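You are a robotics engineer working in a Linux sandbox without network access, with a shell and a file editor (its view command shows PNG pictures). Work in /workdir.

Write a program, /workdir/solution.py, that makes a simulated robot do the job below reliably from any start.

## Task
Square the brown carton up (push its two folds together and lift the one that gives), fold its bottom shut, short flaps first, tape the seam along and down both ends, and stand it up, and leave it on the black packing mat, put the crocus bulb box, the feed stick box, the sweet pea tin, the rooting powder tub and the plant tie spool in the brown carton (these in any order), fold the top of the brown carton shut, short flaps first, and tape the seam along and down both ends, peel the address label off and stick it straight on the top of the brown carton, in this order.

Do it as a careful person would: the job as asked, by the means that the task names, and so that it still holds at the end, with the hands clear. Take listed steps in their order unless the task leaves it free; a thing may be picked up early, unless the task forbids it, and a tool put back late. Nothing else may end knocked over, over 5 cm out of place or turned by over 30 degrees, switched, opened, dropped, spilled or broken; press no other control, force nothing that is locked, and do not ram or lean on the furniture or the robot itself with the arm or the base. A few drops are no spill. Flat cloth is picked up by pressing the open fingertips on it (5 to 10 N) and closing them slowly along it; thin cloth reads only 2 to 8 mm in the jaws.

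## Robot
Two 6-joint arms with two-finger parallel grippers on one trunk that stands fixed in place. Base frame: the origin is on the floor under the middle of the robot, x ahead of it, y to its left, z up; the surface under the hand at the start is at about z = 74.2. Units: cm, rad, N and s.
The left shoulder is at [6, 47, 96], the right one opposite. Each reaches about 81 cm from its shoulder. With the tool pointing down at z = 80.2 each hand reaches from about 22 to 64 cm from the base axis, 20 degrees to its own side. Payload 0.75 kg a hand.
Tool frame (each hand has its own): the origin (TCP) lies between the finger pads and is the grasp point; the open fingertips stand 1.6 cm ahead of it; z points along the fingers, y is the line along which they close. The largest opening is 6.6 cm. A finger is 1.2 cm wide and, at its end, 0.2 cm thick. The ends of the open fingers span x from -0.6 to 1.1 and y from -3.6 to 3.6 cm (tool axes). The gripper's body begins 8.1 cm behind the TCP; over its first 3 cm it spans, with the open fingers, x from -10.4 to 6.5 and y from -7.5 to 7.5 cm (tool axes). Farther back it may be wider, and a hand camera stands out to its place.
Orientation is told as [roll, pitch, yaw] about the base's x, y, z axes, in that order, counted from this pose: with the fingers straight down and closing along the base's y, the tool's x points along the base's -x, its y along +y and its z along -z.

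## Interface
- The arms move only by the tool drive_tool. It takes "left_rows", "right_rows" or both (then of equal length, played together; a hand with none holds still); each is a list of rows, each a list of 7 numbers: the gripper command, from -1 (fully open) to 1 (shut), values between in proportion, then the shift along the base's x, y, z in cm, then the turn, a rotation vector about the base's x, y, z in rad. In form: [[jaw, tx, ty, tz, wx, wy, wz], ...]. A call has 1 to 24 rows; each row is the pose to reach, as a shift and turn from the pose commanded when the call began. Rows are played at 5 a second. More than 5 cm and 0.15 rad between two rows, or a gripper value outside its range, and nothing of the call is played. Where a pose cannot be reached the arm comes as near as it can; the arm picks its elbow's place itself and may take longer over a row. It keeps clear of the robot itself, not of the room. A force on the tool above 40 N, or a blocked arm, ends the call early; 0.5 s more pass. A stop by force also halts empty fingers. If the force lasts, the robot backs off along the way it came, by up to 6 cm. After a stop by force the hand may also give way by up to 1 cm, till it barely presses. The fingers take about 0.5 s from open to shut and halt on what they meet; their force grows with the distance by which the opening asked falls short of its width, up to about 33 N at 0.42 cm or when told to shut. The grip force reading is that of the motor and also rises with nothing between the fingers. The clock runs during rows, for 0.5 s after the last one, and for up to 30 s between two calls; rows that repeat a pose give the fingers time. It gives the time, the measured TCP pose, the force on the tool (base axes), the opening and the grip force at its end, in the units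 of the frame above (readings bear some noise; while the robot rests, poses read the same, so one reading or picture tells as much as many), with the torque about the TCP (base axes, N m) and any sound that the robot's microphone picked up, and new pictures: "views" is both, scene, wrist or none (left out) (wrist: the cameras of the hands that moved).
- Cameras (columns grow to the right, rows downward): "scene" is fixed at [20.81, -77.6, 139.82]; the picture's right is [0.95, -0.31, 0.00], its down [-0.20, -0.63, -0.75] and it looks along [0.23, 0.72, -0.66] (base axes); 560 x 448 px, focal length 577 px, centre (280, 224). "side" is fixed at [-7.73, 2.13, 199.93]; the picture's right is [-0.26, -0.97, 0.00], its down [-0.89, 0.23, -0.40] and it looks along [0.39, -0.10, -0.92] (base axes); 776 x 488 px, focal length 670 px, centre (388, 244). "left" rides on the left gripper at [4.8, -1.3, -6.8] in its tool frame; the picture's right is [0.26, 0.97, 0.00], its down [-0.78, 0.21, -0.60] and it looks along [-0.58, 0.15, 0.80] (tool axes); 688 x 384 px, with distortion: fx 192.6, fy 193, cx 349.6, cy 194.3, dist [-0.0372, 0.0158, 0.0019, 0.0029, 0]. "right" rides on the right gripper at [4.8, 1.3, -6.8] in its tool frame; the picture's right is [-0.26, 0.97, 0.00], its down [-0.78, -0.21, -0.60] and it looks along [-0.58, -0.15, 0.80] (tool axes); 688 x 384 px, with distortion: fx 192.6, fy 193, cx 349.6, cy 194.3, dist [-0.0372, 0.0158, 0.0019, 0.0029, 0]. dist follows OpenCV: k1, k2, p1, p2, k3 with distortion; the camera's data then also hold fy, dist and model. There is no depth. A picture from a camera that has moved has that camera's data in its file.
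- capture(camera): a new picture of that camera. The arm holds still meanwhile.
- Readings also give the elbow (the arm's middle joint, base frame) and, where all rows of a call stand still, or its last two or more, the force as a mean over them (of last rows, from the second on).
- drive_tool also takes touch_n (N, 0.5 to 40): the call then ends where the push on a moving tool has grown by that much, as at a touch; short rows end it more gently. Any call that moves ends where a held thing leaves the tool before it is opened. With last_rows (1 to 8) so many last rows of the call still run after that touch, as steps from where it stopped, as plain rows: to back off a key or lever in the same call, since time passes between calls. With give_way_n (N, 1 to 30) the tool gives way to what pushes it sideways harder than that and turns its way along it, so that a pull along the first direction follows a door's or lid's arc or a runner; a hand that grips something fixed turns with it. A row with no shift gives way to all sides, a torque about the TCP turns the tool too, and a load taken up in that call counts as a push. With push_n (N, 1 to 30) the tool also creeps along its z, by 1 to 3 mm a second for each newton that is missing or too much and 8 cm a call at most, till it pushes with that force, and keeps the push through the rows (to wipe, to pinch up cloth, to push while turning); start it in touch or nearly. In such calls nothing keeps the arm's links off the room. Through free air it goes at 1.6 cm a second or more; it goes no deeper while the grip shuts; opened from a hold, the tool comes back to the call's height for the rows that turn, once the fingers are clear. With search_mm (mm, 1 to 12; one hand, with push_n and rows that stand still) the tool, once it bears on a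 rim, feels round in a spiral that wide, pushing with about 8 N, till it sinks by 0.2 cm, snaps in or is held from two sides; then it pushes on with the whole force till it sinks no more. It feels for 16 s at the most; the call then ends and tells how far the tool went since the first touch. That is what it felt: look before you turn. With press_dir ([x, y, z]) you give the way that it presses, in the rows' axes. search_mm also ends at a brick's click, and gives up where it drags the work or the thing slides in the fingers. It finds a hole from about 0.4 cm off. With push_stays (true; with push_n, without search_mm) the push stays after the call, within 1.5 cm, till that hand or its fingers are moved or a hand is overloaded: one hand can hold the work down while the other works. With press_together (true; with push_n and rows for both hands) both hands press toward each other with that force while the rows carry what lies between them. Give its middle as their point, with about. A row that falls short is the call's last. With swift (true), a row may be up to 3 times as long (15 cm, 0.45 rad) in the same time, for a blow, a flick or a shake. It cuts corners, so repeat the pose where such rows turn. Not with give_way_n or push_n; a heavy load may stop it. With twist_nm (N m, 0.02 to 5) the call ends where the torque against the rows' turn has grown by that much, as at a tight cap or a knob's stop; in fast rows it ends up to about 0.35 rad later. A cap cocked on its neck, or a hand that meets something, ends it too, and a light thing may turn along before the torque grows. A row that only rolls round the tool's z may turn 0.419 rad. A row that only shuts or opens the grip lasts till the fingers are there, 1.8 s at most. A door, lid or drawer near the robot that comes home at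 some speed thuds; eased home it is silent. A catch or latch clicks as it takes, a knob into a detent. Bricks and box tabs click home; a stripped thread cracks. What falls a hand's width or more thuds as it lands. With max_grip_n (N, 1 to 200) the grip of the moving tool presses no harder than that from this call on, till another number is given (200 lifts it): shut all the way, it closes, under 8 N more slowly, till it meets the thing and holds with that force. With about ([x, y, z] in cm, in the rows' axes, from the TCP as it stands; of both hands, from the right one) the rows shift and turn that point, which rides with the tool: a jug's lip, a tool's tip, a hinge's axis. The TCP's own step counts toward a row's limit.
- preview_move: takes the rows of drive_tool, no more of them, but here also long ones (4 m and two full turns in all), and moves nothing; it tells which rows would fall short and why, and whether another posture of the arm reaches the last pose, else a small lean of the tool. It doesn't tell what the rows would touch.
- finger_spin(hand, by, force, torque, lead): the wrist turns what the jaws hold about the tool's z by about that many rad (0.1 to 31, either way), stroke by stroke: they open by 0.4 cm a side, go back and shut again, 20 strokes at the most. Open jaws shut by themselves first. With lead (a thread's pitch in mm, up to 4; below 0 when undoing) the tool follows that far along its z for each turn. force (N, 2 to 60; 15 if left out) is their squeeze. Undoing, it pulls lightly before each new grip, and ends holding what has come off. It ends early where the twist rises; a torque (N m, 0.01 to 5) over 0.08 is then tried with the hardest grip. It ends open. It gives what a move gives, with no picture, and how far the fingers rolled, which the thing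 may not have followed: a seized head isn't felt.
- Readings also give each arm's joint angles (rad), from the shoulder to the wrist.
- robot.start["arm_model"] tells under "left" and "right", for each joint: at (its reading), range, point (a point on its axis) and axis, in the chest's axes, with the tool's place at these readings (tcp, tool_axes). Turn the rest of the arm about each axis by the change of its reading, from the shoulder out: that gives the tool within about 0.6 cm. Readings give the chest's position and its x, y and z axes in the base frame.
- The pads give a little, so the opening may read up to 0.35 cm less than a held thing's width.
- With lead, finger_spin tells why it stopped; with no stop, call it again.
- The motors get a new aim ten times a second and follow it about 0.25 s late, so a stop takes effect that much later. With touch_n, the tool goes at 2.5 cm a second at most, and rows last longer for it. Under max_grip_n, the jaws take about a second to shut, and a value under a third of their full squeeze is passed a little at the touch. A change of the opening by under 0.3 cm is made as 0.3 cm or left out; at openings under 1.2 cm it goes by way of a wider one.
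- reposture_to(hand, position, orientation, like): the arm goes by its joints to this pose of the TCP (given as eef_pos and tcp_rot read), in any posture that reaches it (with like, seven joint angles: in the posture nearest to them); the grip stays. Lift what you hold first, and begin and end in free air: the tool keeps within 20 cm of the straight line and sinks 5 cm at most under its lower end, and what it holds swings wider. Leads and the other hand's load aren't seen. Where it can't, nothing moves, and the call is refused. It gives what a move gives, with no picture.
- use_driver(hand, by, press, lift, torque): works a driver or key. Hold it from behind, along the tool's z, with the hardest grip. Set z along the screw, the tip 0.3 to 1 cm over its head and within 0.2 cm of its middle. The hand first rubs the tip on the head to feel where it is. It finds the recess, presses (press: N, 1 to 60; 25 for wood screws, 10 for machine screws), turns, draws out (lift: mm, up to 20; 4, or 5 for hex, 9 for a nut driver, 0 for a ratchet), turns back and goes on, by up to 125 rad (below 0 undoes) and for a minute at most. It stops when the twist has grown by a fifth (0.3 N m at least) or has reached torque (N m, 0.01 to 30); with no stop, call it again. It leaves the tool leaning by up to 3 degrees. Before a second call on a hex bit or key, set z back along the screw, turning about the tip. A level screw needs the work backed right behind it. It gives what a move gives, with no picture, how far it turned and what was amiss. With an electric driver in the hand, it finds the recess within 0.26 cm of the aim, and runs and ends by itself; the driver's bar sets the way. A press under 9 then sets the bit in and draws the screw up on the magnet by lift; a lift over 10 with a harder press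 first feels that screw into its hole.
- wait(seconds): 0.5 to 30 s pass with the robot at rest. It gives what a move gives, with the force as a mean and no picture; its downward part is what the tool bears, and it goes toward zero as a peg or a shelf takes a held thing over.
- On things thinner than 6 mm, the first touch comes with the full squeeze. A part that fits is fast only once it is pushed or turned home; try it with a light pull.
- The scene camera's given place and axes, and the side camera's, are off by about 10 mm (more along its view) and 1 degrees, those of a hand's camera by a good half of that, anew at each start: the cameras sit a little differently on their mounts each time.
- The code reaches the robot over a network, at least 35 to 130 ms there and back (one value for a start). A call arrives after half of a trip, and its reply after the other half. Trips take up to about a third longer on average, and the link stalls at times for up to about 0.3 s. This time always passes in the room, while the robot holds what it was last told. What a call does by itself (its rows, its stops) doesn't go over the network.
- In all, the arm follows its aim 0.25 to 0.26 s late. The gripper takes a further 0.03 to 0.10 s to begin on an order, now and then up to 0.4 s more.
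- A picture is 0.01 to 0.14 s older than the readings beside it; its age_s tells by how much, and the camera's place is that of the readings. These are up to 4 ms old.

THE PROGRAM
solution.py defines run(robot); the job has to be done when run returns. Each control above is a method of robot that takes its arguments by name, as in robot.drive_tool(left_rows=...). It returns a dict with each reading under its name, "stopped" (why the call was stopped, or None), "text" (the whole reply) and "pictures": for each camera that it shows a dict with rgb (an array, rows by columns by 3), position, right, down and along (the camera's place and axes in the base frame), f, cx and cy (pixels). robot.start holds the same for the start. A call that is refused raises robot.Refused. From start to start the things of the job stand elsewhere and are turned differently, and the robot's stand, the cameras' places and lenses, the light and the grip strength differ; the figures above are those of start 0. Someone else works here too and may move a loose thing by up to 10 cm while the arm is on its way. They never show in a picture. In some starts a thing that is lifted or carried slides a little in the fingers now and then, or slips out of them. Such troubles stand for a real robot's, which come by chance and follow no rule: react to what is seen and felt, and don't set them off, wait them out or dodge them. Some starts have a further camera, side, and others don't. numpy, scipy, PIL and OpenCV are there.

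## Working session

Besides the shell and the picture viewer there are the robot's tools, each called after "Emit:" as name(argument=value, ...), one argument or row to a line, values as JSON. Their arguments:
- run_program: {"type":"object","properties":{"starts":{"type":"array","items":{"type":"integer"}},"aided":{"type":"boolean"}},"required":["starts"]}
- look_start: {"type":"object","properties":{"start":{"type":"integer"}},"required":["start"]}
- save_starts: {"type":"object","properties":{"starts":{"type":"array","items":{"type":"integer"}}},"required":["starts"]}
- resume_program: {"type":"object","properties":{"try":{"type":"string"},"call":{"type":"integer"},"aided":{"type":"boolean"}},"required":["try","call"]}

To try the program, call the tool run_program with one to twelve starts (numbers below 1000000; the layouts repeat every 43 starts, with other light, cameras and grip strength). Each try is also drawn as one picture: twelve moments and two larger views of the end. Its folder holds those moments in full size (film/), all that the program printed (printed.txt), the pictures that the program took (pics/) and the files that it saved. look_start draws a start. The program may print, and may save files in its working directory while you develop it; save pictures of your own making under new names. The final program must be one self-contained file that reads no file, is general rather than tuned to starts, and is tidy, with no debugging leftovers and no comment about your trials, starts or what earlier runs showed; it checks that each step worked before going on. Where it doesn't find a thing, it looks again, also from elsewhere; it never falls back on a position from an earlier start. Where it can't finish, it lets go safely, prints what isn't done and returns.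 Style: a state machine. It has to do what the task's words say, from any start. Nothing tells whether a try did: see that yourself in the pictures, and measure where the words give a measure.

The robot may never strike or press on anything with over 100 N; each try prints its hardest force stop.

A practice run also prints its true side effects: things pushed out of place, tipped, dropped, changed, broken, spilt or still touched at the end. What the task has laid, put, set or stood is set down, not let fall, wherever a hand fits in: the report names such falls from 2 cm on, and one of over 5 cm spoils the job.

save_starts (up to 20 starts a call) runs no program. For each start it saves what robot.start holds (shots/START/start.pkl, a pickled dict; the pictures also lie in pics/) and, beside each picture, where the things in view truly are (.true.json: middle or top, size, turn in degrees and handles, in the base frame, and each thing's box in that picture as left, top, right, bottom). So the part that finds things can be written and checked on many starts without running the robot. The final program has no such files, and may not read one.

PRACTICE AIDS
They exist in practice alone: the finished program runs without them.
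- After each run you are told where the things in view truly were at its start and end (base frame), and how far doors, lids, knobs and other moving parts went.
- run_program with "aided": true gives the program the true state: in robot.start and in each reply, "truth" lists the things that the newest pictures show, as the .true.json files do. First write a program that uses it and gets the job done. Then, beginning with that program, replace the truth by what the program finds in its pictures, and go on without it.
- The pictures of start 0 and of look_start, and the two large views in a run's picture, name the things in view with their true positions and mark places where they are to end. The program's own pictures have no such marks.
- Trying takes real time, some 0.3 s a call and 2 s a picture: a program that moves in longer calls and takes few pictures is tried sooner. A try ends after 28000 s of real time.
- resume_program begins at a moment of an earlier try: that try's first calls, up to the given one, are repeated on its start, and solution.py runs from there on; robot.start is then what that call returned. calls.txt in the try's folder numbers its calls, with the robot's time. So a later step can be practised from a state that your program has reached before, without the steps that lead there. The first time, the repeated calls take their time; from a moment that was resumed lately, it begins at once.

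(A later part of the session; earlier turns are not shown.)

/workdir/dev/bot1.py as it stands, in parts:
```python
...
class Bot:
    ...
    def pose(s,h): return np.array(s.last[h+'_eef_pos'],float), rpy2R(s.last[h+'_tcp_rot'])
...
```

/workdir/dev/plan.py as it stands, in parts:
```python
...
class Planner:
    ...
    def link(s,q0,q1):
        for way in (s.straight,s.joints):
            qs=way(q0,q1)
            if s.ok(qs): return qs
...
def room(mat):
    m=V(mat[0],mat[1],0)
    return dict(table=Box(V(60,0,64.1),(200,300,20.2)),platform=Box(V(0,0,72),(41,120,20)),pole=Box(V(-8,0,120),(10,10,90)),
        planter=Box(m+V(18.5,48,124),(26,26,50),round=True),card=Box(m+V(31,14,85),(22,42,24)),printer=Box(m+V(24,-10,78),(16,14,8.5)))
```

View /workdir/tmp/a.png

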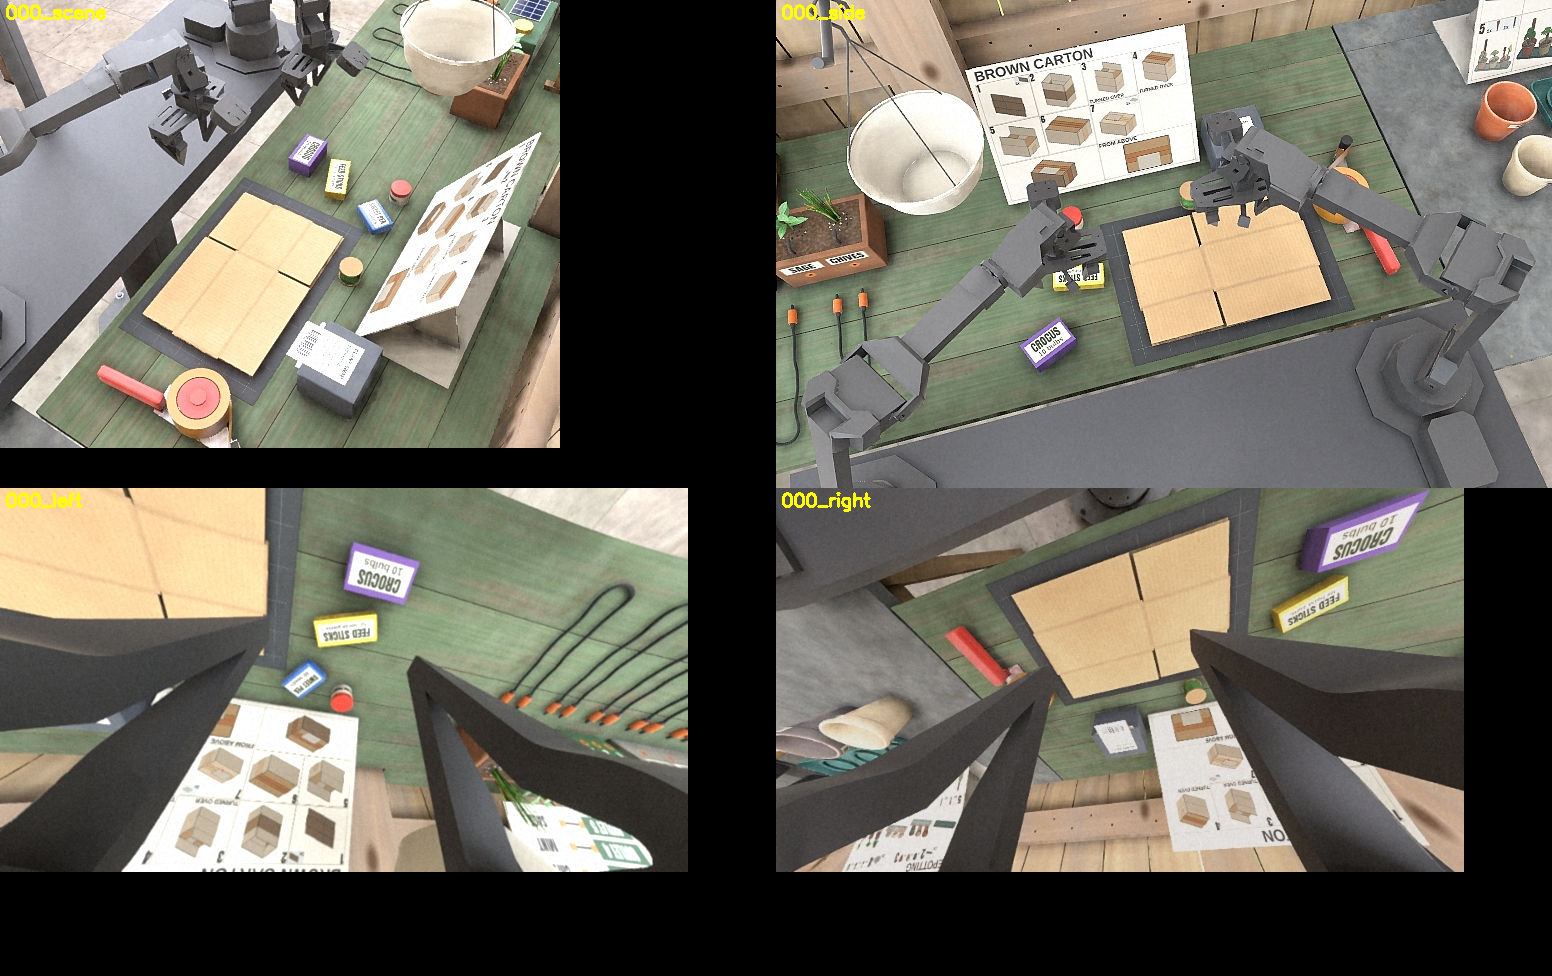

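```bash
cd /workdir; grep -h "++" runs/*/printed.txt | sed 's/^ *++ [0-9]* //' | cut -c1-160 | sed 's/[0-9.]\+/N/g' | sort | uniq -c | sort -rn | head -20; grep -h "STOP" runs/*/printed.txt | sed 's/^ *STOP [0-9]* //' | sed 's/[0-9.]\+/N/g' | sort | uniq -c | sort -rn | head; python3 -c "
import json,pickle
for t in json.load(open('shots/21/pics/000_scene.true.json'))['things']: print(t)
s=pickle.load(open('shots/21/start.pkl','rb')); print(s.keys()); print({k:(v if k!='rgb' else v.shape) for k,v in s['pictures']['left'].items()})"; for r in 033 034 035 036 037; do echo "# $r"; head -c 1200 runs/${r}_start21/printed.txt; done; grep -l "def pop" runs/*/solution.py | head -3
```

```text
     11 {'heard': 'rip'}
      6 {'heard': 'snap'}
      6   ++ {'left hand out of reach, approached as far as the arm can': 'row N (row N: joint N at its end (N is at the shoulder); short by N cm and N rad)'}
      5 {'right hand out of reach, approached as far as the arm can': "row N (row N: the arm would meet the robot's body; short by N cm and N rad)"}
      5   ++ {'stops so far': 'N, the hardest at N N'}
      3 {'heard': 'rip, rip, rip'}
      3   ++ {'right hand out of reach, approached as far as the arm can': "row N (row N: the arm would meet the robot's body; short by N cm and N rad)"}
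      2   ++ {'stops so far': N}
      1 {'heard': 'rip, snap, rip'}
      1 {'heard': 'rip, rip, rip, rip'}
      1   ++ {'stopped in row N (right hand)': "the force on the tool changed by as much as was asked; the commanded pose now lies on the row's line, as far along as th
      1   ++ {'stopped in row N (left hand)': "the force on the tool changed by as much as was asked; the commanded pose now lies on the row's line, as far along as the
      1   ++ {'left hand out of reach, approached as far as the arm can': "row N (row N: the arm would meet the robot's body; short by N cm and N rad)"}
     10 stopped in row N (left hand): the force on the tool passed its limit at N N (the readings are from after the stop); the commanded pose is now the mea
      5 stopped in row N (right hand): the held thing left the tool; the commanded pose is now the measured one
      4 stopped in row N (right hand): the force on the tool passed its limit at N N (the readings are from after the stop); the commanded pose is now the me
      3   STOP stopped in row N (right hand): the force on the tool changed by as much as 
      3   STOP stopped in row N (left hand): the force on the tool changed by as much as w
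      2 stopped in row N (right hand): the arm was blocked (hand on something outside); the commanded pose is now the measured one
      1   STOP stopped in row N (right hand): the force on the tool changed by as much as was asked; the commanded pose now lies on the row's line, as far along as the tool got
      1   STOP stopped in row N (right hand): the arm was blocked (hand on something outsi
      1   STOP stopped in row N (left hand): the force on the tool passed its limit at N N (the readings are 
      1   STOP stopped in row N (left hand): the force on the tool passed its limit at N 
{'name': 'brown carton', 'centre': [38.5, 0.5, 74.4], 'size': [22.0, 10.1, 0.4], 'yaw': -90.0, 'tilt': 0, 'foot_top_z': [74.2, 74.5]}
{'name': 'black packing mat', 'top': [38.5, -7.0, 74.2], 'size': [44.0, 30.0], 'yaw': 90.0}
{'name': 'crocus bulb box', 'centre': [33.4, 27.2, 76.0], 'size': [9.0, 5.5, 4.0], 'yaw': -89.0, 'tilt': 0, 'foot_top_z': [74.0, 78.0], 'box': [289, 134, 328, 178]}
{'name': 'brown carton inside', 'top': [34.0, 0.5, 82.0], 'size': [20.8, 13.8], 'yaw': -90.0}
{'name': 'feed stick box', 'centre': [42.5, 24.8, 75.2], 'size': [10.0, 4.5, 2.4], 'yaw': -70.0, 'tilt': 0, 'foot_top_z': [74.0, 76.4], 'box': [325, 159, 350, 200]}
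{'name': 'sweet pea tin', 'centre': [54.4, 19.2, 75.1], 'size': [7.5, 5.0, 2.2], 'yaw': -37.0, 'tilt': 0, 'foot_top_z': [74.0, 76.2], 'box': [357, 200, 393, 235]}
{'name': 'rooting powder tub', 'centre': [56.6, 27.4, 76.0], 'size': [4.4, 4.4, 4.0], 'yaw': -85.0, 'tilt': 0, 'foot_top_z': [74.0, 78.0], 'box': [389, 180, 411, 206]}
{'name': 'plant tie spool', 'centre': [56.5, 3.4, 76.0], 'size': [4.5, 4.5, 4.0], 'yaw': 29.0, 'tilt': 0, 'foot_top_z': [74.0, 78.0], 'box': [338, 257, 363, 287]}
{'name': 'address label', 'centre': [61.5, -17.0, 81.5], 'size': [7.6, 11.4, 0.0], 'yaw': -90.0, 'tilt': 0, 'foot_top_z': [81.4, 81.6], 'box': [287, 321, 364, 386]}
{'name': 'hanging planter', 'centre': [57.0, 41.0, 121.1], 'size': [21.2, 21.2, 43.8], 'yaw': 90.0, 'tilt': 0, 'foot_top_z': [99.2, 143.0], 'box': [400, 0, 516, 96]}
{'name': 'brown carton front bottom flap', 'centre': [29.6, 0.5, 74.4], 'handles': [[26.6, 4.1, 74.4]], 'moves': 'turns', 'axis': [0.0, 1.0, 0.0], 'pivot': [33.4, 0.5, 74.4], 'now': 0.0, 'shut_open': [90.0, 0.0], 'box': [207, 193, 244, 251]}
{'name': 'brown carton back bottom flap', 'centre': [29.6, -14.5, 75.3], 'handles': [[26.6, -18.1, 75.3]], 'moves': 'turns', 'axis': [0.0, -1.0, 0.0], 'pivot': [33.4, -14.5, 75.3], 'now': 0.0, 'shut_open': [90.0, 0.0], 'box': [142, 237, 235, 331]}
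{'name': 'brown carton left wall', 'centre': [38.5, 4.0, 75.0], 'moves': 'turns', 'axis': [-1.0, 0.0, 0.0], 'pivot': [38.5, -3.5, 75.1], 'now': 2.0, 'shut_open': [90.0, 0.0], 'box': [238, 205, 312, 270]}
{'name': 'brown carton left bottom flap', 'centre': [30.0, 4.0, 75.0], 'handles': [[27.0, 1.6, 75.1]], 'moves': 'turns', 'axis': [0.0, -1.0, 0.03], 'pivot': [33.8, 4.0, 75.0], 'now': 0.0, 'shut_open': [90.0, 0.0], 'box': [209, 192, 274, 251]}
{'name': 'brown carton back wall', 'centre': [38.5, -14.5, 75.3], 'moves': 'turns', 'axis': [-1.0, 0.0, 0.0], 'pivot': [38.5, -25.5, 75.1], 'now': 178.0, 'shut_open': [90.0, 0.0], 'box': [172, 250, 278, 359]}
{'name': 'brown carton left top flap', 'centre': [47.0, 4.0, 75.0], 'handles': [[50.0, 4.0, 75.0]], 'moves': 'turns', 'axis': [0.0, 1.0, -0.03], 'pivot': [43.2, 4.0, 75.0], 'now': 0.0, 'shut_open': [90.0, 0.0], 'box': [277, 222, 343, 286]}
dict_keys(['stopped', 'text', 'clock', 'left_eef_pos', 'left_tcp_rot', 'left_contact_force', 'left_ft_torque', 'left_gripper_width', 'left_gripper_force', 'left_joint angles', 'left_elbow', 'right_eef_pos', 'right_tcp_rot', 'right_contact_force', 'right_ft_torque', 'right_gripper_width', 'right_gripper_force', 'right_joint angles', 'right_elbow', 'chest position', 'chest axes', 'pictures', 'arm_model'])
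{'position': array([ 31.  ,  20.47, 107.26]), 'right': array([-0.2531,  0.9673,  0.017 ]), 'down': array([0.786 , 0.1953, 0.5866]), 'along': array([ 0.5641,  0.1618, -0.8097]), 'f': 192.6, 'cx': 349.6, 'cy': 194.3, 'fy': 193.0, 'dist': array([-0.0372,  0.0158,  0.0019,  0.0029,  0.    ]), 'model': 'radial', 'age_s': 0.043, 'rgb': (384, 688, 3)}
# 033
#5 right at [ 38.64 -37.93  76.02] err [ 0.03 -0.06  0.02] [0. 0. 0.] F [0.5 0.9 2.9] w 4.29
#6 right at [ 38.59 -37.94  74.38] err [-0.02 -0.07 -0.02] [-0. -0. -0.] F [-1.5 -2.4  4.5] w 2.17
[ 57.1  -39.78  73.98] [-4.9  0.3  0.5] [-0.21 -0.17  0.04] 2.17 ([43.8, -35.7, 80.6], -4.0, 20, [[34.4, -36.7, 81.5]])
[ 57.29 -39.87  74.63] [-6.6  2.   1.3] [-0.21 -0.3   0.09] 2.17 ([45.6, -36.9, 84.2], -9.0, 43, [[36.3, -36.8, 86.3]])
[ 57.34 -39.68  75.15] [-6.   1.   2.5] [-0.21 -0.39  0.02] 2.17 ([47.5, -39.1, 86.8], -9.0, 65, [[38.7, -38.6, 90.4]])
#13 right at [ 56.77 -39.6   80.89] err [-0.67  0.   -1.11] [-1.  2.  0.] F [-0.6  1.9 -7.7] w 2.17
([49.1, -42.1, 93.6], -3.0, 86, [[41.3, -41.9, 99.0]])
#19 right at [ 46.15 -12.1   79.93] err [ 0.15 -0.1  -0.07] [ 0.  0. -0.] F [-3.1 -2.4 -5.8] w 2.17
([38.9, -11.9, 93.0], -2.0, 87, [[31.2, -11.8, 98.7]])
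#34 left at [44.6  -1.54 75.59] err [ 0.6  -0.54  1.39] [-2. -1.  1.] F [-4.3  3.1 10. ] w 6.59
# 034
#37 a [ 46.   -11.9   77.56] [ 0.    0.1  -0.04] F [ 1.5 -0.3 -0.3] T [-0.15  0.37 -0.04] 2.17
#38 dn [ 45.93 -11.81  77.41] [-0.07  0.19  0.21] F [-0.9  0.2  0.4] T [0.04 0.19 0.02] 2.17
#39 dn [ 46.16 -11.87  77.42] [0.16 0.13 0.62] F [-3.8 -1.7  3.6] T [-0.1  -0.02  0.03] 2.17
#40 dn [ 46.41 -11.71  77.38] [0.41 0.29 0.98] F [-4.9 -2.1  5.6] T [-0.18 -0.2  -0.04] 2.17
#41 dn [ 46.58 -11.6   77.37] [0.58 0.4  1.37] F [-5.3 -2.4  6.2] T [-0.15 -0.36 -0.03] 2.17
#42 dn [ 46.81 -11.42  77.21] [0.81 0.58 1.61] F [-4.4 -2.3  7.2] T [-0.07 -0.51 -0.01] 2.17
#43 dn [ 46.97 -11.38  77.09] [0.97 0.62 1.89] F [-4.7 -2.5  9.5] T [-0.04 -0.68 -0.02] 2.17
#45 drag [ 45.74 -11.57  77.01] [1.24 0.43 1.81] F [ 5.2  1.2 -1.1] T [-0.05 -0.61  0.05] 2.17
#46 drag [ 44.22 -11.57  76.98] [1.22 0.43 1.78] F [ 5.3  1.7 -1. ] T [-0.03 -0.55 -0.01] 2.17
#47 drag [ 42.67 -11.53  76.99] [1.17 0.47 1.79] F [5.5 2.  0. ] T [-0.01 -0.56  0.04] 2.17
#48 drag [ 41.23 -11.52  76.97] [1.23 0.48 1.77] F [ 4.4  2.2 -0.6] T [-0.06 -0.53 -0.02] 2.19
#49 drag [ 39.62 -11.42  76.94] [1.12 0.58 1.74] F [ 5.1  1.7 -2.4] T [-0.02 -0.49  0.06] 2.19
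#50 drag [ 38.18 -11.44  76.92] [1.18 0.56 1.72] F [ 5.1  1.8 -2.3] T [-0.0# 035
#39 a [41.09  3.96 79.8 ] [ 0.09 -0.04 -0.2 ] F [-5.3 -4.5 -3.4] T [-0.09  0.12 -0.05] 2.17
#42 dn [40.92  3.93 76.75] [-0.08 -0.07 -0.05] F [-6.6 -5.2 -0.9] T [-0.14  0.09 -0.02] 2.17
#43 dn [41.04  4.3  76.47] [0.04 0.3  0.67] F [-7.1 -4.9  2.7] T [-0.26  0.31 -0.01] 2.17
#44 dn [41.22  4.68 76.43] [0.22 0.68 1.63] F [-6.1 -4.4  6.9] T [-0.24  0.38 -0.05] 2.17
#46 drag [39.13  4.56 76.42] [0.63 0.56 1.62] F [ 6.8  5.7 -0.5] T [-0.04  0.33  0.04] 2.17
#47 drag [36.77  4.67 76.39] [0.77 0.67 1.59] F [6.5 5.7 0.3] T [-0.14  0.31 -0.01] 2.17
#49 up [35.94  3.9  80.18] [-0.06 -0.1  -0.62] F [ 0.5 -1.6 -9.4] T [0.19 0.05 0.05] 2.17
([40.3, 4.0, 94.0], -127.0, 86, [[39.1, 4.7, 103.4]]) {'name': 'brown carton left wall', 'centre': [38.8, 3.8, 75.0], 'moves': 'turns', 'axis': [-1.0, 0.0, 0.0], 'pivot': [38.8, -3.7, 75.1], 'now': 2.0, 'shut_open': [90.0, 0.0]}
#52 a [40.82  4.12 79.92] [-0.18  0.12 -0.08] F [-12.4  -9.8  -1.4] T [-0.02 -0.03  0.1 ] 2.17
#55 dn [41.01  3.93 76.96] [ 0.01 -0.07  0.16] F [-11.2  -7.7   0.1] T [-0.08 -0.06 -0.08] 2.17
#56 dn [41.04  4.05 76.1 ] [0.04 0.05 0.3 ] F [-12.2  -7.9   1.2] T [-0.09  0.03 -0.02] 2.17
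#57 dn [41.13  4.4  76.06] [0.13 0.4  1.26] F [-11.# 036
#41 dn [39.4   5.73 76.63] [0.4  1.73 2.83] F [-3.2 -4.4 10.3] T [-0.17 -0.33  0.  ] 2.17
#43 drag [32.13  5.51 76.5 ] [1.13 1.51 2.7 ] F [3.7 4.6 1.7] T [-0.04 -0.49  0.12] 2.17
#44 up [30.78  4.2  81.51] [-0.22  0.2  -0.29] F [  0.4  -0.6 -10.1] T [0.21 0.16 0.01] 2.17
([27.3, 4.2, 96.1], -8.0, 85, [[21.4, 4.7, 103.6]]) [38.8, 3.8, 75.0]
#49 dn [36.14  6.02 76.35] [1.14 2.02 4.05] F [-1.5 -3.4 18.2] T [-0.6   0.62  0.  ] 2.19
#51 drag [43.39  6.27 75.94] [-0.61  2.27  3.64] F [-7.  -1.7 14.9] T [-0.01  1.04 -0.17] 2.3
#52 up [43.61  3.39 80.09] [-0.39 -0.61 -1.71] F [-0.4  0.8 -9.4] T [0.22 0.1  0.06] 2.24
([45.2, 3.4, 94.7], -81.0, 81, [[43.3, 4.8, 103.9]]) [38.8, 3.8, 75.0]
#57 dn [ 35.85 -12.55  76.31] [1.85 1.45 2.51] F [-3.4 -2.7 16.9] T [-0.24 -0.94 -0.2 ] 2.24
#59 drag [ 27.94 -12.79  76.02] [1.94 1.21 2.22] F [4.  1.7 4. ] T [ 0.   -0.79  0.05] 2.28
#60 up [ 25.9 -13.6  82. ] [-0.1  0.4  0.2] F [ -1.3  -0.4 -10.6] T [0.22 0.15 0.  ] 2.03
([22.2, -13.7, 96.6], 1.0, 90, [[16.2, -13.8, 104.0]]) [38.8, 3.8, 75.0]
# 037
37 92 94.6 [39.4, 0.7, 74.7] 2 [ 0.55 -0.12 -0.07] [-6.2 -8.7  3. ]
38 92 95.9 [39.4, 0.7, 74.7] 2 [ 0.56  0.23 -0.1 ] [ 5.1  4.7 12. ]
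39 92 96.6 [39.4, 0.7, 74.7] 2 [ 0.59  0.38 -0.12] [ 2.3  2.8 13.6]
40 92 97.4 [39.4, 0.7, 74.7] 2 [ 0.58  0.58 -0.1 ] [ 5.   5.2 16.1]
44 92 95.8 [39.4, 0.7, 74.4] 0 [ 0.57  0.63 -0.11] [ 3.5  3.1 16.9]
45 100 103.0 [39.4, 0.7, 74.4] 0 [ 0.58  0.38 -0.19] [-3.9 -4.5 10. ]
46 110 112.6 [39.4, 0.7, 74.4] 0 [ 0.63  0.24 -0.27] [-2.3 -4.4  6. ]
47 120 124.5 [39.0, 0.3, 74.4] 0 [ 0.27  0.21 -0.61] [-5.2 -8.6  4.1]
48 130 135.0 [38.8, 0.1, 74.4] 0 [ 0.14 -0.06 -0.83] [ -6.9 -11.2   2.4]
49 142 135.0 [39.6, 1.8, 74.4] 0 [ 0.93 -0.46  1.35] [ -7.1 -15.7  19.3]
51 130 135.0 [38.6, 0.3, 74.4] 0 [-0.07  0.19 -0.86] [ 9.6 14.3  3. ]
52 120 126.1 [38.5, 0.0, 74.4] 0 [-0.26  0.26 -0.82] [ 7.9 12.8  1.5]
53 110 115.7 [38.6, -0.1, 74.4] 0 [-0.15  0.28 -0.56] [ 8.3 11.9  1.1]
54 100 104.9 [38.7, -0.1, 74.4] 0 [ 0.02  0.14 -0.26] [ 8.8  9.8 -0.6]
55 90 87.3 [38.7, -0.1, 74.4] 0 [ 0.31 -0.8   2.62] [ 8.   9.4 -0.4]
58 90 87.2 [38.7, -0.1, 74.4] 0 [  0.57 -11.92   8.18] [6.  6.6 0.7]
runs/024_start21/solution.py
runs/025_start21/solution.py
runs/026_start21/solution.py
```

```bash
mkdir -p /workdir/src /workdir/dev2; cd /workdir
cat > src/10_geometry.py <<'EOF'
"""Set up a flat carton, tape its bottom, pack it, tape its top and label it, with two arms.

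Units are cm, N and s. Angles are in degrees, except those of the joints and rotation vectors.
The file goes from geometry over arm control and vision to the state machine of the job.
"""
from functools import partial

import cv2
import numpy as np
from scipy.spatial.transform import Rotation

# ---------------------------------------------------------------------------- geometry

X, Y, Z = np.eye(3)
ZERO = np.zeros(3)
DOWN = np.diag([-1.0, 1.0, -1.0])       # the tool's axes with the fingers straight down


class Failed(Exception):
    """A step did not work."""


class Unreachable(Failed):
    """An arm has no way to a pose."""


def vec(*values):
    return np.array(values, float)


def norm(v):
    return float(np.linalg.norm(v))


def unit(v):
    return np.asarray(v, float) / norm(v)


def cos(angle):
    return np.cos(np.radians(angle))


def sin(angle):
    return np.sin(np.radians(angle))


def wrap(angle, period=360.0):
    return (angle + period / 2) % period - period / 2


def azimuth(angle):
    """The level direction at that angle from the x axis."""
    return vec(cos(angle), sin(angle), 0)


def heading(v):
    return float(np.degrees(np.arctan2(v[1], v[0])))


def at_height(point, z):
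    return vec(point[0], point[1], z)


def rotation(rotvec):
    return cv2.Rodrigues(np.asarray(rotvec, float))[0]


def rotvec_of(matrix):
    return Rotation.from_matrix(matrix).as_rotvec()


def about(axis, angle):
    return rotation(unit(axis) * np.radians(angle))


def frame(z, x):
    """Axes whose z is given and whose x is as near to the given one as it can be."""
    z = unit(z)
    x = unit(x - z * (x @ z))
    return np.column_stack([x, np.cross(z, x), z])


def leaning(side, angle, camera):
    """Tool axes with the fingers down, the hand leaning to `side` and its camera toward `camera`."""
    return frame(-Z * cos(angle) - side * sin(angle), camera)


def between(a, b, share):
    """The pose that lies by that share on the way from pose a to pose b."""
    return a[0] + (b[0] - a[0]) * share, rotation(rotvec_of(b[1] @ a[1].T) * share) @ a[1]


# ---------------------------------------------------------------------------- kinematics

SIGN = {'left': -1.0, 'right': 1.0}
SHOULDER = {'left': vec(6, 47, 96), 'right': vec(6, -47, 96)}
UPPER_ARM, FOREARM, HAND = vec(5.955, 0, 30), 30.0, 19.98
JOINT_RANGE = np.array([[-3.054, 3.054], [-1.815, 1.222], [0.035, 3.107],
                        [-3.054, 3.054], [-1.833, 2.199], [-3.054, 3.054]])
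TIP = vec(0, 0, 1.6)                    # between the fingertips, in tool axes
FULL_WIDTH = 6.6


def chain(side, q):
    """The TCP, the tool's axes, and each joint's axis and place, at joint angles q."""
    s = SIGN[side]
    base = rotation(Z * s * q[0])
    upper = base @ rotation(Y * q[1])
    fore = upper @ rotation(Y * q[2])
    twisted = fore @ rotation(Z * s * q[3])
    tool = twisted @ rotation(Y * q[4]) @ rotation(Z * s * q[5])
    elbow = SHOULDER[side] + upper @ UPPER_ARM
    wrist = elbow + fore[:, 2] * FOREARM
    axes = np.array([s * Z, base[:, 1], base[:, 1], s * fore[:, 2], twisted[:, 1], s * tool[:, 2]])
    places = np.array([SHOULDER[side], SHOULDER[side], elbow, wrist, wrist, wrist])
    return wrist + tool[:, 2] * HAND, tool, axes, places


def forward(side, q):
    return chain(side, q)[:2]


def jacobian(side, q, point=ZERO):
    """How a point of the tool shifts and how the tool turns with each joint."""
    p, tool, axes, places = chain(side, q)
    return np.vstack([np.cross(axes, p + tool @ point - places).T, axes.T])


def inverse(side, p, tool, near=None, bend=1):
    """Joint angles for a pose: those nearest to `near`, else those with the wrist bent as told."""
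    s, upper, knee = SIGN[side], norm(UPPER_ARM), np.arctan2(UPPER_ARM[0], UPPER_ARM[2])
    wrist = p - tool[:, 2] * HAND - SHOULDER[side]
    opening = (wrist @ wrist - upper ** 2 - FOREARM ** 2) / (2 * upper * FOREARM)
    if abs(opening) > 1:
        return None
    elbow = np.arccos(opening)
    swing = np.arctan2(wrist[1], wrist[0])
    lift = (np.arctan2(np.hypot(wrist[0], wrist[1]), wrist[2])
            - np.arctan2(FOREARM * np.sin(elbow), upper + FOREARM * np.cos(elbow)))
    m = (rotation(Z * swing) @ rotation(Y * (lift + elbow))).T @ tool
    first = vec(s * swing, lift - knee, elbow + knee, s * np.arctan2(m[1, 2], m[0, 2]),
                np.arccos(np.clip(m[2, 2], -1, 1)), s * np.arctan2(m[2, 1], -m[2, 0]))
    second = wrap(first * [1, 1, 1, 1, -1, 1] + [0, 0, 0, np.pi, 0, np.pi], 2 * np.pi)
    if near is None:
        return first if bend > 0 else second
    both = [near + wrap(q - near, 2 * np.pi) for q in (first, second)]
    return min(both, key=lambda q: np.abs(q - near).sum())


def margin(q):
    """How far the joints are from the ends of their ranges."""
    return -1.0 if q is None else min((q - JOINT_RANGE[:, 0]).min(), (JOINT_RANGE[:, 1] - q).min())


def posture(side, p, tool, bend):
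    """Joint angles for a pose that keep away from limits and from a stretched elbow or wrist."""
    q = inverse(side, p, tool, bend=bend)
    return q if margin(q) > 0.08 and q[2] > 0.55 and q[4] * bend > 0.2 else None


EOF
cat > src/20_arms.py <<'EOF'
# ---------------------------------------------------------------------------- arm control

STIFFNESS = vec(86, 265, 227, 70, 75, 15)                   # of the joints, N m / rad
FRICTION = {'left': vec(.0051, .0098, .0083, .0025, .0022, .006),       # by which they trail, rad
            'right': vec(.0062, .0062, .0098, .0025, .0022, .003)}
SAG = {'left': vec(.007, .002, .009, .001), 'right': vec(.0005, -.0005, .006, .0027)}
SOFTNESS = vec(1, 1, 1, 3.3, 3, 3)
ROW_SHIFT, ROW_TURN, ROWS = 4.9, 0.147, 24


class Arm:
    """One arm: where it truly is, where it should be, and the command that brings it there.

    The joints read wrongly by `offset`, sag, and trail by friction. All poses here are true ones;
    only `aim`, the pose last commanded, is in the robot's own terms.
    """

    def __init__(self, side, reply):
        self.side = side
        self.offset = np.zeros(6)
        self.bias = np.zeros(6)         # what is left of the trailing, learned in free air
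        self.drift = np.zeros(6)        # the way each joint last went, -1 to 1
        self.force = ZERO               # asked of the tool, at `point`
        self.empty_hand()
        self.read(reply)
        self.opening = self.width
        self.restart((self.p, self.tool))

    def empty_hand(self):
        self.point, self.load, self.carried = TIP, (0.0, ZERO), np.zeros((0, 4))

    def read(self, reply):
        def reading(name):
            return np.array(reply[self.side + '_' + name], float)
        tool = Rotation.from_euler('xyz', reading('tcp_rot')).as_matrix() @ DOWN
        coarse = np.delete(reading('joint angles'), 2)
        fine = inverse(self.side, reading('eef_pos'), tool, coarse)
        self.q = self.offset + (fine if fine is not None and norm(fine - coarse) < 0.05 else coarse)
        self.p, self.tool = forward(self.side, self.q)
        self.width, self.grip = float(reading('gripper_width')), float(reading('gripper_force'))
        self.push = norm(reading('contact_force'))

    def restart(self, aim):
        """Go on from where the arm stands, with a command that is only roughly known."""
        self.aim, self.unsure = aim, True
        self.goal, self.goal_q, self.force = (self.p, self.tool), self.q.copy(), ZERO
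        self.drift = np.zeros(6)

    def correct(self, change):
        """Take in a new estimate of the joints' offsets."""
        self.offset, self.q, self.goal_q = self.offset + change, self.q + change, self.goal_q + change
        self.p, self.tool = forward(self.side, self.q)
        self.goal = forward(self.side, self.goal_q)

    def learn(self):
        """Put down to the model whatever the arm, resting in free air, is off its goal."""
        error = self.q - self.goal_q
        if self.unsure:
            self.aim = forward(self.side, inverse(self.side, *self.aim, self.q) + error)
        else:
            self.bias = self.bias + error
        self.goal_q, self.unsure = self.q.copy(), False

    @property
    def bend(self):
        return np.sign(self.goal_q[4])

    def at(self, point=TIP):
        return self.p + self.tool @ point

    def wanted(self, point=TIP):
        return self.goal[0] + self.goal[1] @ point

    def sag(self, q):
        p, tool, axes, places = chain(self.side, q)
        masses = np.array([places[2], places[3], places[3] + 10 * tool[:, 2],
                           places[3] + 10 * tool[:, 0], p + tool @ self.load[1]])
        levers = (np.cross(masses[:, None] - places, -Z) * axes).sum(2) / 30
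        levers[0, 2:] = levers[1, 3:] = 0
        return SOFTNESS * (np.r_[SAG[self.side], self.load[0]] @ levers)

    def line(self, *stops, step=3.0, point=TIP, opening=None):
        """Rows (opening, TCP, axes, force) that lead `point` of the tool straight through the stops.

        A stop is (place, axes, force); what is None or left out stays as it was.
        """
        opening = self.opening if opening is None else opening
        old, rows = (self.wanted(point), self.goal[1], self.force), []
        for stop in stops:
            new = [was if now is None else now for was, now in zip(old, (*stop, None, None))]
            turn = norm(rotvec_of(new[1] @ old[1].T))
            count = int(max((norm(new[0] - old[0]) + turn * norm(point)) / step, turn / 0.1,
                            norm(new[2] - old[2]) / 4) - 1e-6) + 1
            for share in np.arange(1, count + 1) / count:
                place, tool = between(old, new, share)
                rows.append((opening, place - tool @ point, tool, old[2] + (new[2] - old[2]) * share))
            old = new
        return rows

    def commands(self, rows):
        """For each row the pose to command, and the arm's state after it."""
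        q, drift, bias, result = self.goal_q, self.drift, self.bias, []
        for opening, p, tool, force in rows:
            last, q = q, inverse(self.side, p, tool, q)
            if q is None or margin(q - self.offset) < 0:
                raise Unreachable('the %s arm cannot reach %s' % (self.side, p.round()))
            drift = np.clip(drift + (q - last) / 0.0015, -1, 1)
            bias = bias * np.exp(-norm(q - last) / 1.2)
            press = jacobian(self.side, q, self.point)[:3].T @ force / 100 / STIFFNESS
            aim = forward(self.side, q - self.offset - bias - self.sag(q) + FRICTION[self.side] * drift + press)
            result.append(dict(aim=aim, opening=opening, goal=(p, tool), goal_q=q, drift=drift, bias=bias,
                               force=force))
        return result


class Robot:
    """The two arms, moved in true coordinates."""

    def __init__(self, link):
        self.link = link
        self.left, self.right = self.arms = [Arm(side, link.start) for side in SIGN]
        self.room = {}                  # obstacles by name
        self.sounds = ''

    def other(self, arm):
        return self.left if arm is self.right else self.right

    def call(self, control, **arguments):
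        reply = getattr(self.link, control)(**arguments)
        if 'left_eef_pos' in reply:
            for arm in self.arms:
                arm.read(reply)
        self.sounds += str(reply.get('heard') or '')
        return reply

    def play(self, paths, free=()):
        """Play rows on one or both arms. `free` names those that end in free air. False if stopped."""
        length = max(map(len, paths.values()))
        plans = [arm.commands(rows + rows[-1:] * (length - len(rows))) for arm, rows in paths.items()]
        steps, last = [], [arm.aim for arm in paths]
        for states in zip(*plans):
            count = 1 + int(max(max(norm(state['aim'][0] - was[0]) / ROW_SHIFT,
                                    norm(rotvec_of(state['aim'][1] @ was[1].T)) / ROW_TURN)
                                for state, was in zip(states, last)))
            steps += [[dict(state, aim=between(was, state['aim'], k / count)) for state, was in zip(states, last)]
                      for k in range(1, count + 1)]
            last = [state['aim'] for state in states]
        for first in range(0, len(steps), ROWS):
            batch = dict(zip(paths, zip(*steps[first:first + ROWS])))
            reply = self.call('drive_tool', **{arm.side + '_rows': [
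                [self.jaw(state['opening']), *(state['aim'][0] - arm.aim[0]).tolist(),
                 *rotvec_of(state['aim'][1] @ arm.aim[1].T).tolist()] for state in states]
                for arm, states in batch.items()})
            for arm, states in batch.items():
                vars(arm).update(states[-1])
            if reply['stopped'] or any('out of reach' in key for key in reply):
                for arm in paths:
                    arm.restart(forward(arm.side, arm.q - arm.offset))
                return False
        for arm in free:
            arm.learn()
        return True

    @staticmethod
    def jaw(opening):
        return float(np.clip(1 - 2 * opening / FULL_WIDTH, -1, 1))

    def move(self, arm, *stops, touching=False, **options):
        """Lead one hand through the stops; see Arm.line."""
        return self.play({arm: arm.line(*stops, **options)}, free=() if touching else [arm])

    def move_both(self, stops, touching=False, **options):
        """Lead both hands through their stops, which the function `stops` gives for an arm."""
        return self.play({arm: arm.line(*stops(arm), **options) for arm in self.arms},
                         free=() if touching else self.arms)

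    def shift(self, arm, way, point=TIP, **options):
        return self.move(arm, (arm.wanted(point) + way,), point=point, **options)

    def settle(self, *arms, point=TIP, within=0.12, times=2):
        """Correct what the arms, in free air, are still off their goals."""
        for _ in range(times):
            off = [arm for arm in arms if norm(arm.at(point) - arm.wanted(point)) > within]
            if off:
                self.play({arm: [(arm.opening, *arm.goal, arm.force)] for arm in off}, free=off)

    def set_opening(self, arm, opening, rows=1):
        arm.opening = opening
        self.call('drive_tool', **{arm.side + '_rows': [[self.jaw(opening), 0, 0, 0, 0, 0, 0]] * rows})

    def wait(self, seconds):
        self.call('wait', seconds=seconds)

    def reposture(self, arm, p, tool, bend):
        """Swing the arm by its joints to a pose, with the wrist bent the given way."""
        q = posture(arm.side, p, tool, bend)
        if q is None:
            raise Unreachable('the %s arm cannot reach %s' % (arm.side, p.round()))
        q = q - arm.offset
        aim = forward(arm.side, q)
        self.call('reposture_to', hand=arm.side, position=aim[0].tolist(), like=np.insert(q, 2, 0).tolist(),
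                  orientation=Rotation.from_matrix(aim[1] @ DOWN).as_euler('xyz').tolist())
        arm.bias = np.zeros(6)
        arm.restart(aim)

    def planner(self, arm, opening, other_q=None, skip=(), bulk=None):
        other = self.other(arm)
        other_q = other.goal_q if other_q is None else other_q
        return Planner(arm.side, np.vstack([hand_balls(opening), arm.carried if bulk is None else bulk]),
                       [solid for name, solid in self.room.items() if name not in skip],
                       arm_balls(other.side, other_q, np.vstack([hand_balls(other.width), other.carried])))

    def travel(self, goals, point=TIP, skip=(), speed=1.0, gap=2.0):
        """Bring hands to {arm: (place, axes, opening)} round all obstacles, together where that is safe."""
        paths, balls, ends = {}, [], {}
        for arm, (place, tool, opening) in goals.items():
            ends[arm] = posture(arm.side, place - tool @ point, tool, arm.bend)
            if ends[arm] is None:
                raise Unreachable('the %s arm cannot reach %s' % (arm.side, place.round()))
            planner = self.planner(arm, max(arm.width, opening), ends.get(self.other(arm)), skip)
            way = timed(arm.side, planner.route(arm.goal_q, ends[arm], gap), speed)
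            paths[arm] = [(opening, *forward(arm.side, q), ZERO) for q in way]
            balls.append([arm_balls(arm.side, q, planner.hand) for q in way])
        together = False
        if len(balls) == 2:
            gaps = [ball_gap(*(b[min(k, len(b) - 1)] for b in balls)) for k in range(max(map(len, balls)))]
            together = min(gaps) > min(4, gaps[0] - 0.2, gaps[-1] - 0.2)
        for part in [paths] if together else [{arm: rows} for arm, rows in paths.items()]:
            if not self.play(part, free=part):
                raise Failed('an arm was stopped on its way')


EOF
cat > src/30_routes.py <<'EOF'
# ---------------------------------------------------------------------------- routes

BODY_BALLS = np.array([[x, y, -9.8, 1.8] for x in (-2, 2) for y in (-5.9, -3, 0, 3, 5.9)]
                      + [[-5.3, 0, -11.5, 2.6], [-8, 1, -11, 2.6], [-8, -1, -11, 2.6], [4.6, 0, -8.6, 2.1],
                         [0, 0, -13, 3.2], [0, 0, -16.5, 3.2], [0, 0, -20, 3.6]])
FINGER_BALLS = np.array([[0, .2, 1, .7], [-.1, .55, -.8, 1.1], [-.3, 1, -3.2, 1.7], [-.5, 1.4, -6.2, 2.2]])


class Solid:
    """An upright box or cylinder to keep clear of."""

    def __init__(self, centre, size, yaw=0.0, round=False):
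        self.centre, self.half, self.axes, self.round = vec(*centre), vec(*size) / 2, about(Z, yaw), round

    def distance(self, points):
        p = np.abs((points - self.centre) @ self.axes)
        d = p - self.half
        if self.round:
            d = np.stack([np.hypot(p[..., 0], p[..., 1]) - self.half[0], d[..., 2]], -1)
        return np.linalg.norm(np.maximum(d, 0), axis=-1) + np.minimum(d.max(-1), 0)


def hand_balls(opening):
    """Balls (x, y, z, radius) that cover the hand, in tool axes."""
    finger = FINGER_BALLS + [0, opening / 2, 0, 0]
    return np.vstack([finger, finger * [1, -1, 1, 1], BODY_BALLS])


def arm_balls(side, q, hand):
    """Balls that cover the hand and the arm at joint angles q."""
    p, tool, _, (shoulder, _, elbow, wrist, _, _) = chain(side, q)
    shares = np.linspace(0, 1, 7)[1:, None]
    links = np.vstack([wrist + (elbow - wrist) * shares, elbow + (shoulder - elbow) * shares[:4]])
    return np.vstack([np.c_[p + hand[:, :3] @ tool.T, hand[:, 3]], np.c_[links, np.full(len(links), 3.6)]])


def ball_gap(a, b):
    """The least distance between the balls a, or each set of them, and the balls b."""
    return (np.linalg.norm(a[..., None, :3] - b[:, :3], axis=-1) - a[..., 3:] - b[:, 3]).min((-2, -1))


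class Planner:
    """Finds a way for one arm between solids and past the other arm."""

    def __init__(self, side, hand, solids, other_arm):
        self.side, self.hand, self.solids, self.other_arm = side, hand, solids, other_arm
        self.need = 0.0

    def clearance(self, way):
        """For each posture, its distance from each solid and, last, from the other arm."""
        balls = np.array([arm_balls(self.side, q, self.hand) for q in way])
        gaps = [(solid.distance(balls[..., :3]) - balls[..., 3]).min(1) for solid in self.solids]
        return np.array(gaps + [ball_gap(balls, self.other_arm) - 1.0]).T

    def is_clear(self, way):
        return way is not None and (self.clearance(way) > self.need).all()

    def straight(self, start, end):
        a, b, way = forward(self.side, start), forward(self.side, end), [start]
        count = int(max(norm(b[0] - a[0]) / 2, norm(rotvec_of(b[1] @ a[1].T)) / 0.08)) + 1
        for share in np.arange(1, count + 1) / count:
            q = inverse(self.side, *between(a, b, share), way[-1])
            if margin(q) < 0.06 or q[4] * np.sign(start[4]) < 0.2 or np.abs(q - way[-1]).max() > 0.25:
                return None
            way.append(q)
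        return np.array(way) if np.abs(way[-1] - end).max() < 0.01 else None

    def leg(self, start, end):
        """A clear way that is straight for the hand or else for the joints, or None."""
        way = self.straight(start, end)
        if self.is_clear(way):
            return way
        way = np.linspace(start, end, int(np.abs((end - start) * [1, 1, 1, .5, .6, .4]).max() / 0.05) + 2)
        return way if self.is_clear(way) else None

    def route(self, start, end, gap):
        """Postures from start to end; where no single leg does, two trees are grown toward each other."""
        self.need = np.minimum(gap, self.clearance([start, end]).min(0) - 0.15)
        way = self.leg(start, end)
        if way is not None:
            return way
        rng, trees, found = np.random.default_rng(0), [[start[None]], [end[None]]], []
        for attempt in range(800):
            tree, other = trees[attempt % 2], trees[1 - attempt % 2]
            stem = tree[rng.integers(len(tree))]
            share = rng.uniform(0, 0.6) * (rng.random() < 0.7)
            p, tool = forward(self.side, stem[-1] + share * (other[0][0] - stem[-1]))
            q = posture(self.side, p + (rng.normal(size=3) + 0.8 * Z) * rng.uniform(2, 9),
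                        rotation(rng.normal(size=3) * 0.15) @ tool, np.sign(start[4]))
            twig = self.leg(stem[-1], q) if q is not None and self.is_clear([q]) else None
            if twig is None:
                continue
            tree.append(np.vstack([stem, twig[1:]]))
            for far in (other[0], min(other, key=lambda branch: norm(branch[-1] - q))):
                bridge = self.leg(q, far[-1])
                if bridge is not None:
                    way = np.vstack([tree[-1], bridge[1:], far[-2::-1]])
                    found.append(way[::-1] if attempt % 2 else way)
                    break
            if len(found) >= 4:
                break
        if not found:
            raise Unreachable('no way for the %s arm' % self.side)
        way = min(found, key=len)
        for _ in range(12):
            i, j = sorted(rng.integers(len(way), size=2))
            cut = self.leg(way[i], way[j]) if j > i + 3 else None
            if cut is not None and len(cut) <= j - i:
                way = np.vstack([way[:i], cut, way[j + 1:]])
        return way


def timed(side, way, speed):
    """Space the postures of a way one row apart, with a gentle start and end."""
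    poses = [forward(side, q) for q in way]
    times = np.r_[0, np.cumsum([max(norm(b[0] - a[0]) / 4.0, norm(rotvec_of(b[1] @ a[1].T)) / 0.125,
                                    np.abs(change).max() / 0.16) / speed
                                for a, b, change in zip(poses, poses[1:], np.diff(way, axis=0))])]
    pace = np.r_[0.5, np.ones(int(times[-1])), 0.6, 0.25]
    return [vec(*(np.interp(t, times, way[:, joint]) for joint in range(6)))
            for t in np.cumsum(pace) / pace.sum() * times[-1]]


EOF
python3 - <<'EOF'
import glob,pickle,json,numpy as np
for s in range(40):
    try: S=pickle.load(open('/workdir/shots/%d/start.pkl'%s,'rb'))
    except: continue
    T={}
    for f in glob.glob('/workdir/shots/%d/pics/*.true.json'%s):
        for t in json.load(open(f))['things']: T[t['name']]=t
    p=S['pictures']['scene']; c=T.get('brown carton')
    print(s,'L',np.round(S['left_eef_pos']),'R',np.round(S['right_eef_pos']),'mat',T['black packing mat']['top'][:2],'cart',c and (c['centre'][:2],c['yaw']),'cam',np.round(p['position']),round(p['f']),p['rgb'].shape[:2],'side' in S['pictures'] and np.round(S['pictures']['side']['position']))
EOF
```

```text
0 L [34.  9. 98.] R [ 36. -21. 104.] mat [38.5, -22.0] cart ([38.5, -14.5], -90.0) cam [ 21. -78. 140.] 577 (448, 560) [ -8.   2. 200.]
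1 L [ 31.  17. 106.] R [ 28.  -8. 104.] mat [43.5, -12.0] cart ([43.5, -4.5], -90.0) cam [ 22. -63. 143.] 543 (448, 560) [ 27.   6. 173.]
2 L [ 28.   7. 104.] R [ 36. -21.  97.] mat [43.5, -17.0] cart ([36.2, -11.1], -73.0) cam [-18.  53. 184.] 615 (448, 560) [  5. -13. 210.]
3 L [39. 23. 99.] R [34. -9. 98.] mat [38.5, -7.0] cart ([31.6, 0.5], -79.0) cam [ 73. -42. 159.] 401 (448, 560) [ -9. -14. 206.]
4 L [ 28.   7. 104.] R [ 39. -25.  99.] mat [38.5, -17.0] cart ([33.5, -14.1], -88.0) cam [  3.  35. 161.] 532 (448, 560) [  7. -28. 208.]
5 L [33. 11. 99.] R [ 37. -20. 101.] mat [38.5, -12.0] cart ([34.9, -6.2], -96.0) cam [ 17.  62. 139.] 615 (448, 560) [ -7.  16. 202.]
6 L [ 35.   7. 100.] R [ 31. -17. 107.] mat [38.5, -22.0] cart ([38.5, -14.5], -90.0) cam [  3. -73. 136.] 554 (448, 560) [ 51.  -6. 174.]
7 L [ 32.  15. 104.] R [ 39. -15.  97.] mat [43.5, -17.0] cart ([45.1, -8.2], -96.0) cam [  6.  91. 148.] 615 (448, 560) [ 59. -10. 174.]
8 L [40. 23. 98.] R [ 28.  -6. 106.] mat [43.5, -7.0] cart ([43.5, 0.5], -90.0) cam [ 26. -62. 143.] 583 (448, 560) [  5.  27. 199.]
9 L [ 31.  16. 108.] R [ 34. -10. 100.] mat [43.5, -7.0] cart ([43.5, 0.5], -90.0) cam [ 19.  62. 147.] 615 (448, 560) [ 15.  15. 206.]
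10 L [ 32.  14. 101.] R [ 31. -17. 106.] mat [38.5, -17.0] cart ([38.5, -9.5], -90.0) cam [  8. -67. 140.] 595 (448, 560) [ -9. -14. 199.]
11 L [ 42.  31. 106.] R [ 34.  -8. 102.] mat [38.5, -7.0] cart None cam [ 64. -49. 158.] 504 (448, 560) [ 21.  14. 177.]
12 L [ 34.   8. 104.] R [ 32. -16. 106.] mat [43.5, -17.0] cart ([38.8, -14.9], -98.0) cam [  6. -69. 189.] 615 (448, 560) [ 23.  15. 171.]
13 L [ 37.  20. 103.] R [ 28.  -7. 103.] mat [43.5, -2.0] cart ([40.4, -4.4], -74.0) cam [ 27.  69. 150.] 523 (448, 560) [ 22.  -0. 176.]
14 L [34. 70. 98.] R [ 33. -13. 106.] mat [43.5, -17.0] cart ([43.5, -9.5], -90.0) cam [-13. -92. 157.] 615 (448, 560) [ 16.  43. 187.]
15 L [37. 20. 97.] R [ 33. -11. 103.] mat [43.5, -12.0] cart ([42.8, -7.2], -87.0) cam [ 28.  70. 131.] 584 (448, 560) [ 30.  24. 170.]
16 L [ 31.  17. 107.] R [ 36. -67. 107.] mat [43.5, -7.0] cart ([38.1, 2.9], -93.0) cam [ 31.  66. 142.] 418 (448, 560) [ 21. -17. 188.]
17 L [ 33.  13. 100.] R [ 32. -15. 104.] mat [43.5, -22.0] cart ([43.5, -14.5], -90.0) cam [ 28.  61. 131.] 542 (448, 560) [ 67.  -8. 172.]
18 L [ 34.   9. 101.] R [ 36. -20. 105.] mat [43.5, -17.0] cart ([37.6, -15.1], -87.0) cam [  7.  40. 157.] 515 (448, 560) [ 16. -20. 175.]
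19 L [ 35.   4. 100.] R [ 42. -27.  99.] mat [38.5, -22.0] cart ([38.5, -14.5], -90.0) cam [ -9.  50. 178.] 615 (448, 560) [ 10. -35. 203.]
20 L [ 33.  13. 101.] R [ 38. -17. 100.] mat [43.5, -17.0] cart ([42.8, -13.8], -78.0) cam [ 17. -76. 136.] 544 (448, 560) [ 15.  -2. 206.]
21 L [ 36.  22. 100.] R [ 28.  -5. 105.] mat [38.5, -7.0] cart ([38.5, 0.5], -90.0) cam [ 80. -62. 181.] 615 (448, 560) [ 22.  19. 170.]
22 L [ 36.  67. 103.] R [ 36. -21. 102.] mat [43.5, -22.0] cart ([39.0, -18.5], -77.0) cam [ -6.  89. 195.] 615 (448, 560) [ 11.  12. 190.]
23 L [ 32.  15. 101.] R [ 39. -15.  97.] mat [38.5, -12.0] cart ([34.7, -6.2], -78.0) cam [ 33. -72. 144.] 520 (448, 560) [ 10. -17. 171.]
24 L [33. 12. 99.] R [ 32. -16. 105.] mat [38.5, -12.0] cart ([37.5, -7.2], -110.0) cam [ 12. -69. 137.] 611 (448, 560) [ 23.   5. 174.]
26 L [34. 24. 97.] R [ 34.  -8. 102.] mat [38.5, -7.0] cart ([31.7, -5.8], -89.0) cam [ 53. -57. 151.] 498 (448, 560) [  9.   7. 172.]
27 L [ 34.  11. 104.] R [ 31. -17. 105.] mat [43.5, -17.0] cart ([38.2, -14.9], -71.0) cam [  9. -91. 172.] 615 (448, 560) [ 24.  20. 171.]
28 L [ 33.  12. 102.] R [ 38. -17.  99.] mat [43.5, -17.0] cart ([43.5, -9.5], -90.0) cam [ 23.  63. 132.] 524 (448, 560) [ 11.  -7. 169.]
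29 L [ 33.  12. 105.] R [ 37. -18.  97.] mat [38.5, -12.0] cart ([38.5, -4.5], -90.0) cam [ 11.  99. 151.] 615 (448, 560) [ 22.  -5. 174.]
30 L [ 37.  20. 103.] R [ 35. -68. 102.] mat [43.5, -7.0] cart ([36.6, 0.6], -88.0) cam [ -9. -92. 190.] 615 (448, 560) [ 22. -12. 190.]
31 L [ 37.  20. 103.] R [ 33. -12.  99.] mat [43.5, -7.0] cart ([43.5, 0.5], -90.0) cam [ 88.  25. 159.] 469 (448, 560) [ 23.   3. 173.]
32 L [37. 20. 98.] R [ 33. -13. 103.] mat [43.5, -12.0] cart ([43.5, -4.5], -90.0) cam [ 20. -71. 141.] 615 (448, 560) [ 22.   9. 176.]
33 L [38. 18. 99.] R [ 34. -10.  98.] mat [38.5, -7.0] cart ([32.4, -9.3], -87.0) cam [ 11.  47. 159.] 484 (448, 560) [ -4. -13. 205.]
34 L [ 37.  19. 101.] R [ 31. -17. 106.] mat [38.5, -12.0] cart ([38.5, -4.5], -90.0) cam [ 83.  27. 154.] 457 (448, 560) [ 14.   4. 171.]
35 L [33. 12. 99.] R [ 31. -17. 104.] mat [38.5, -17.0] cart ([38.5, -9.5], -90.0) cam [ 13. -68. 143.] 564 (448, 560) [ -2.  15. 201.]
36 L [38. 17. 99.] R [ 37. -18.  99.] mat [43.5, -12.0] cart ([35.0, -3.2], -81.0) cam [ -5.  54. 192.] 615 (448, 560) [ 17.  -8. 176.]
37 L [ 33.  71. 105.] R [ 37. -20. 101.] mat [38.5, -12.0] cart ([37.5, -10.4], -93.0) cam [ 93. -77. 172.] 551 (448, 560) [ 10.  31. 189.]
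38 L [ 34.  24. 100.] R [ 40. -13.  97.] mat [38.5, -7.0] cart ([38.5, 0.5], -90.0) cam [ 24.  75. 135.] 557 (448, 560) [ 13. -18. 169.]
39 L [ 37.  20. 101.] R [ 33. -71.  98.] mat [38.5, -12.0] cart ([38.5, -4.5], -90.0) cam [-15.  43. 138.] 615 (448, 560) [  7. -30. 183.]
```

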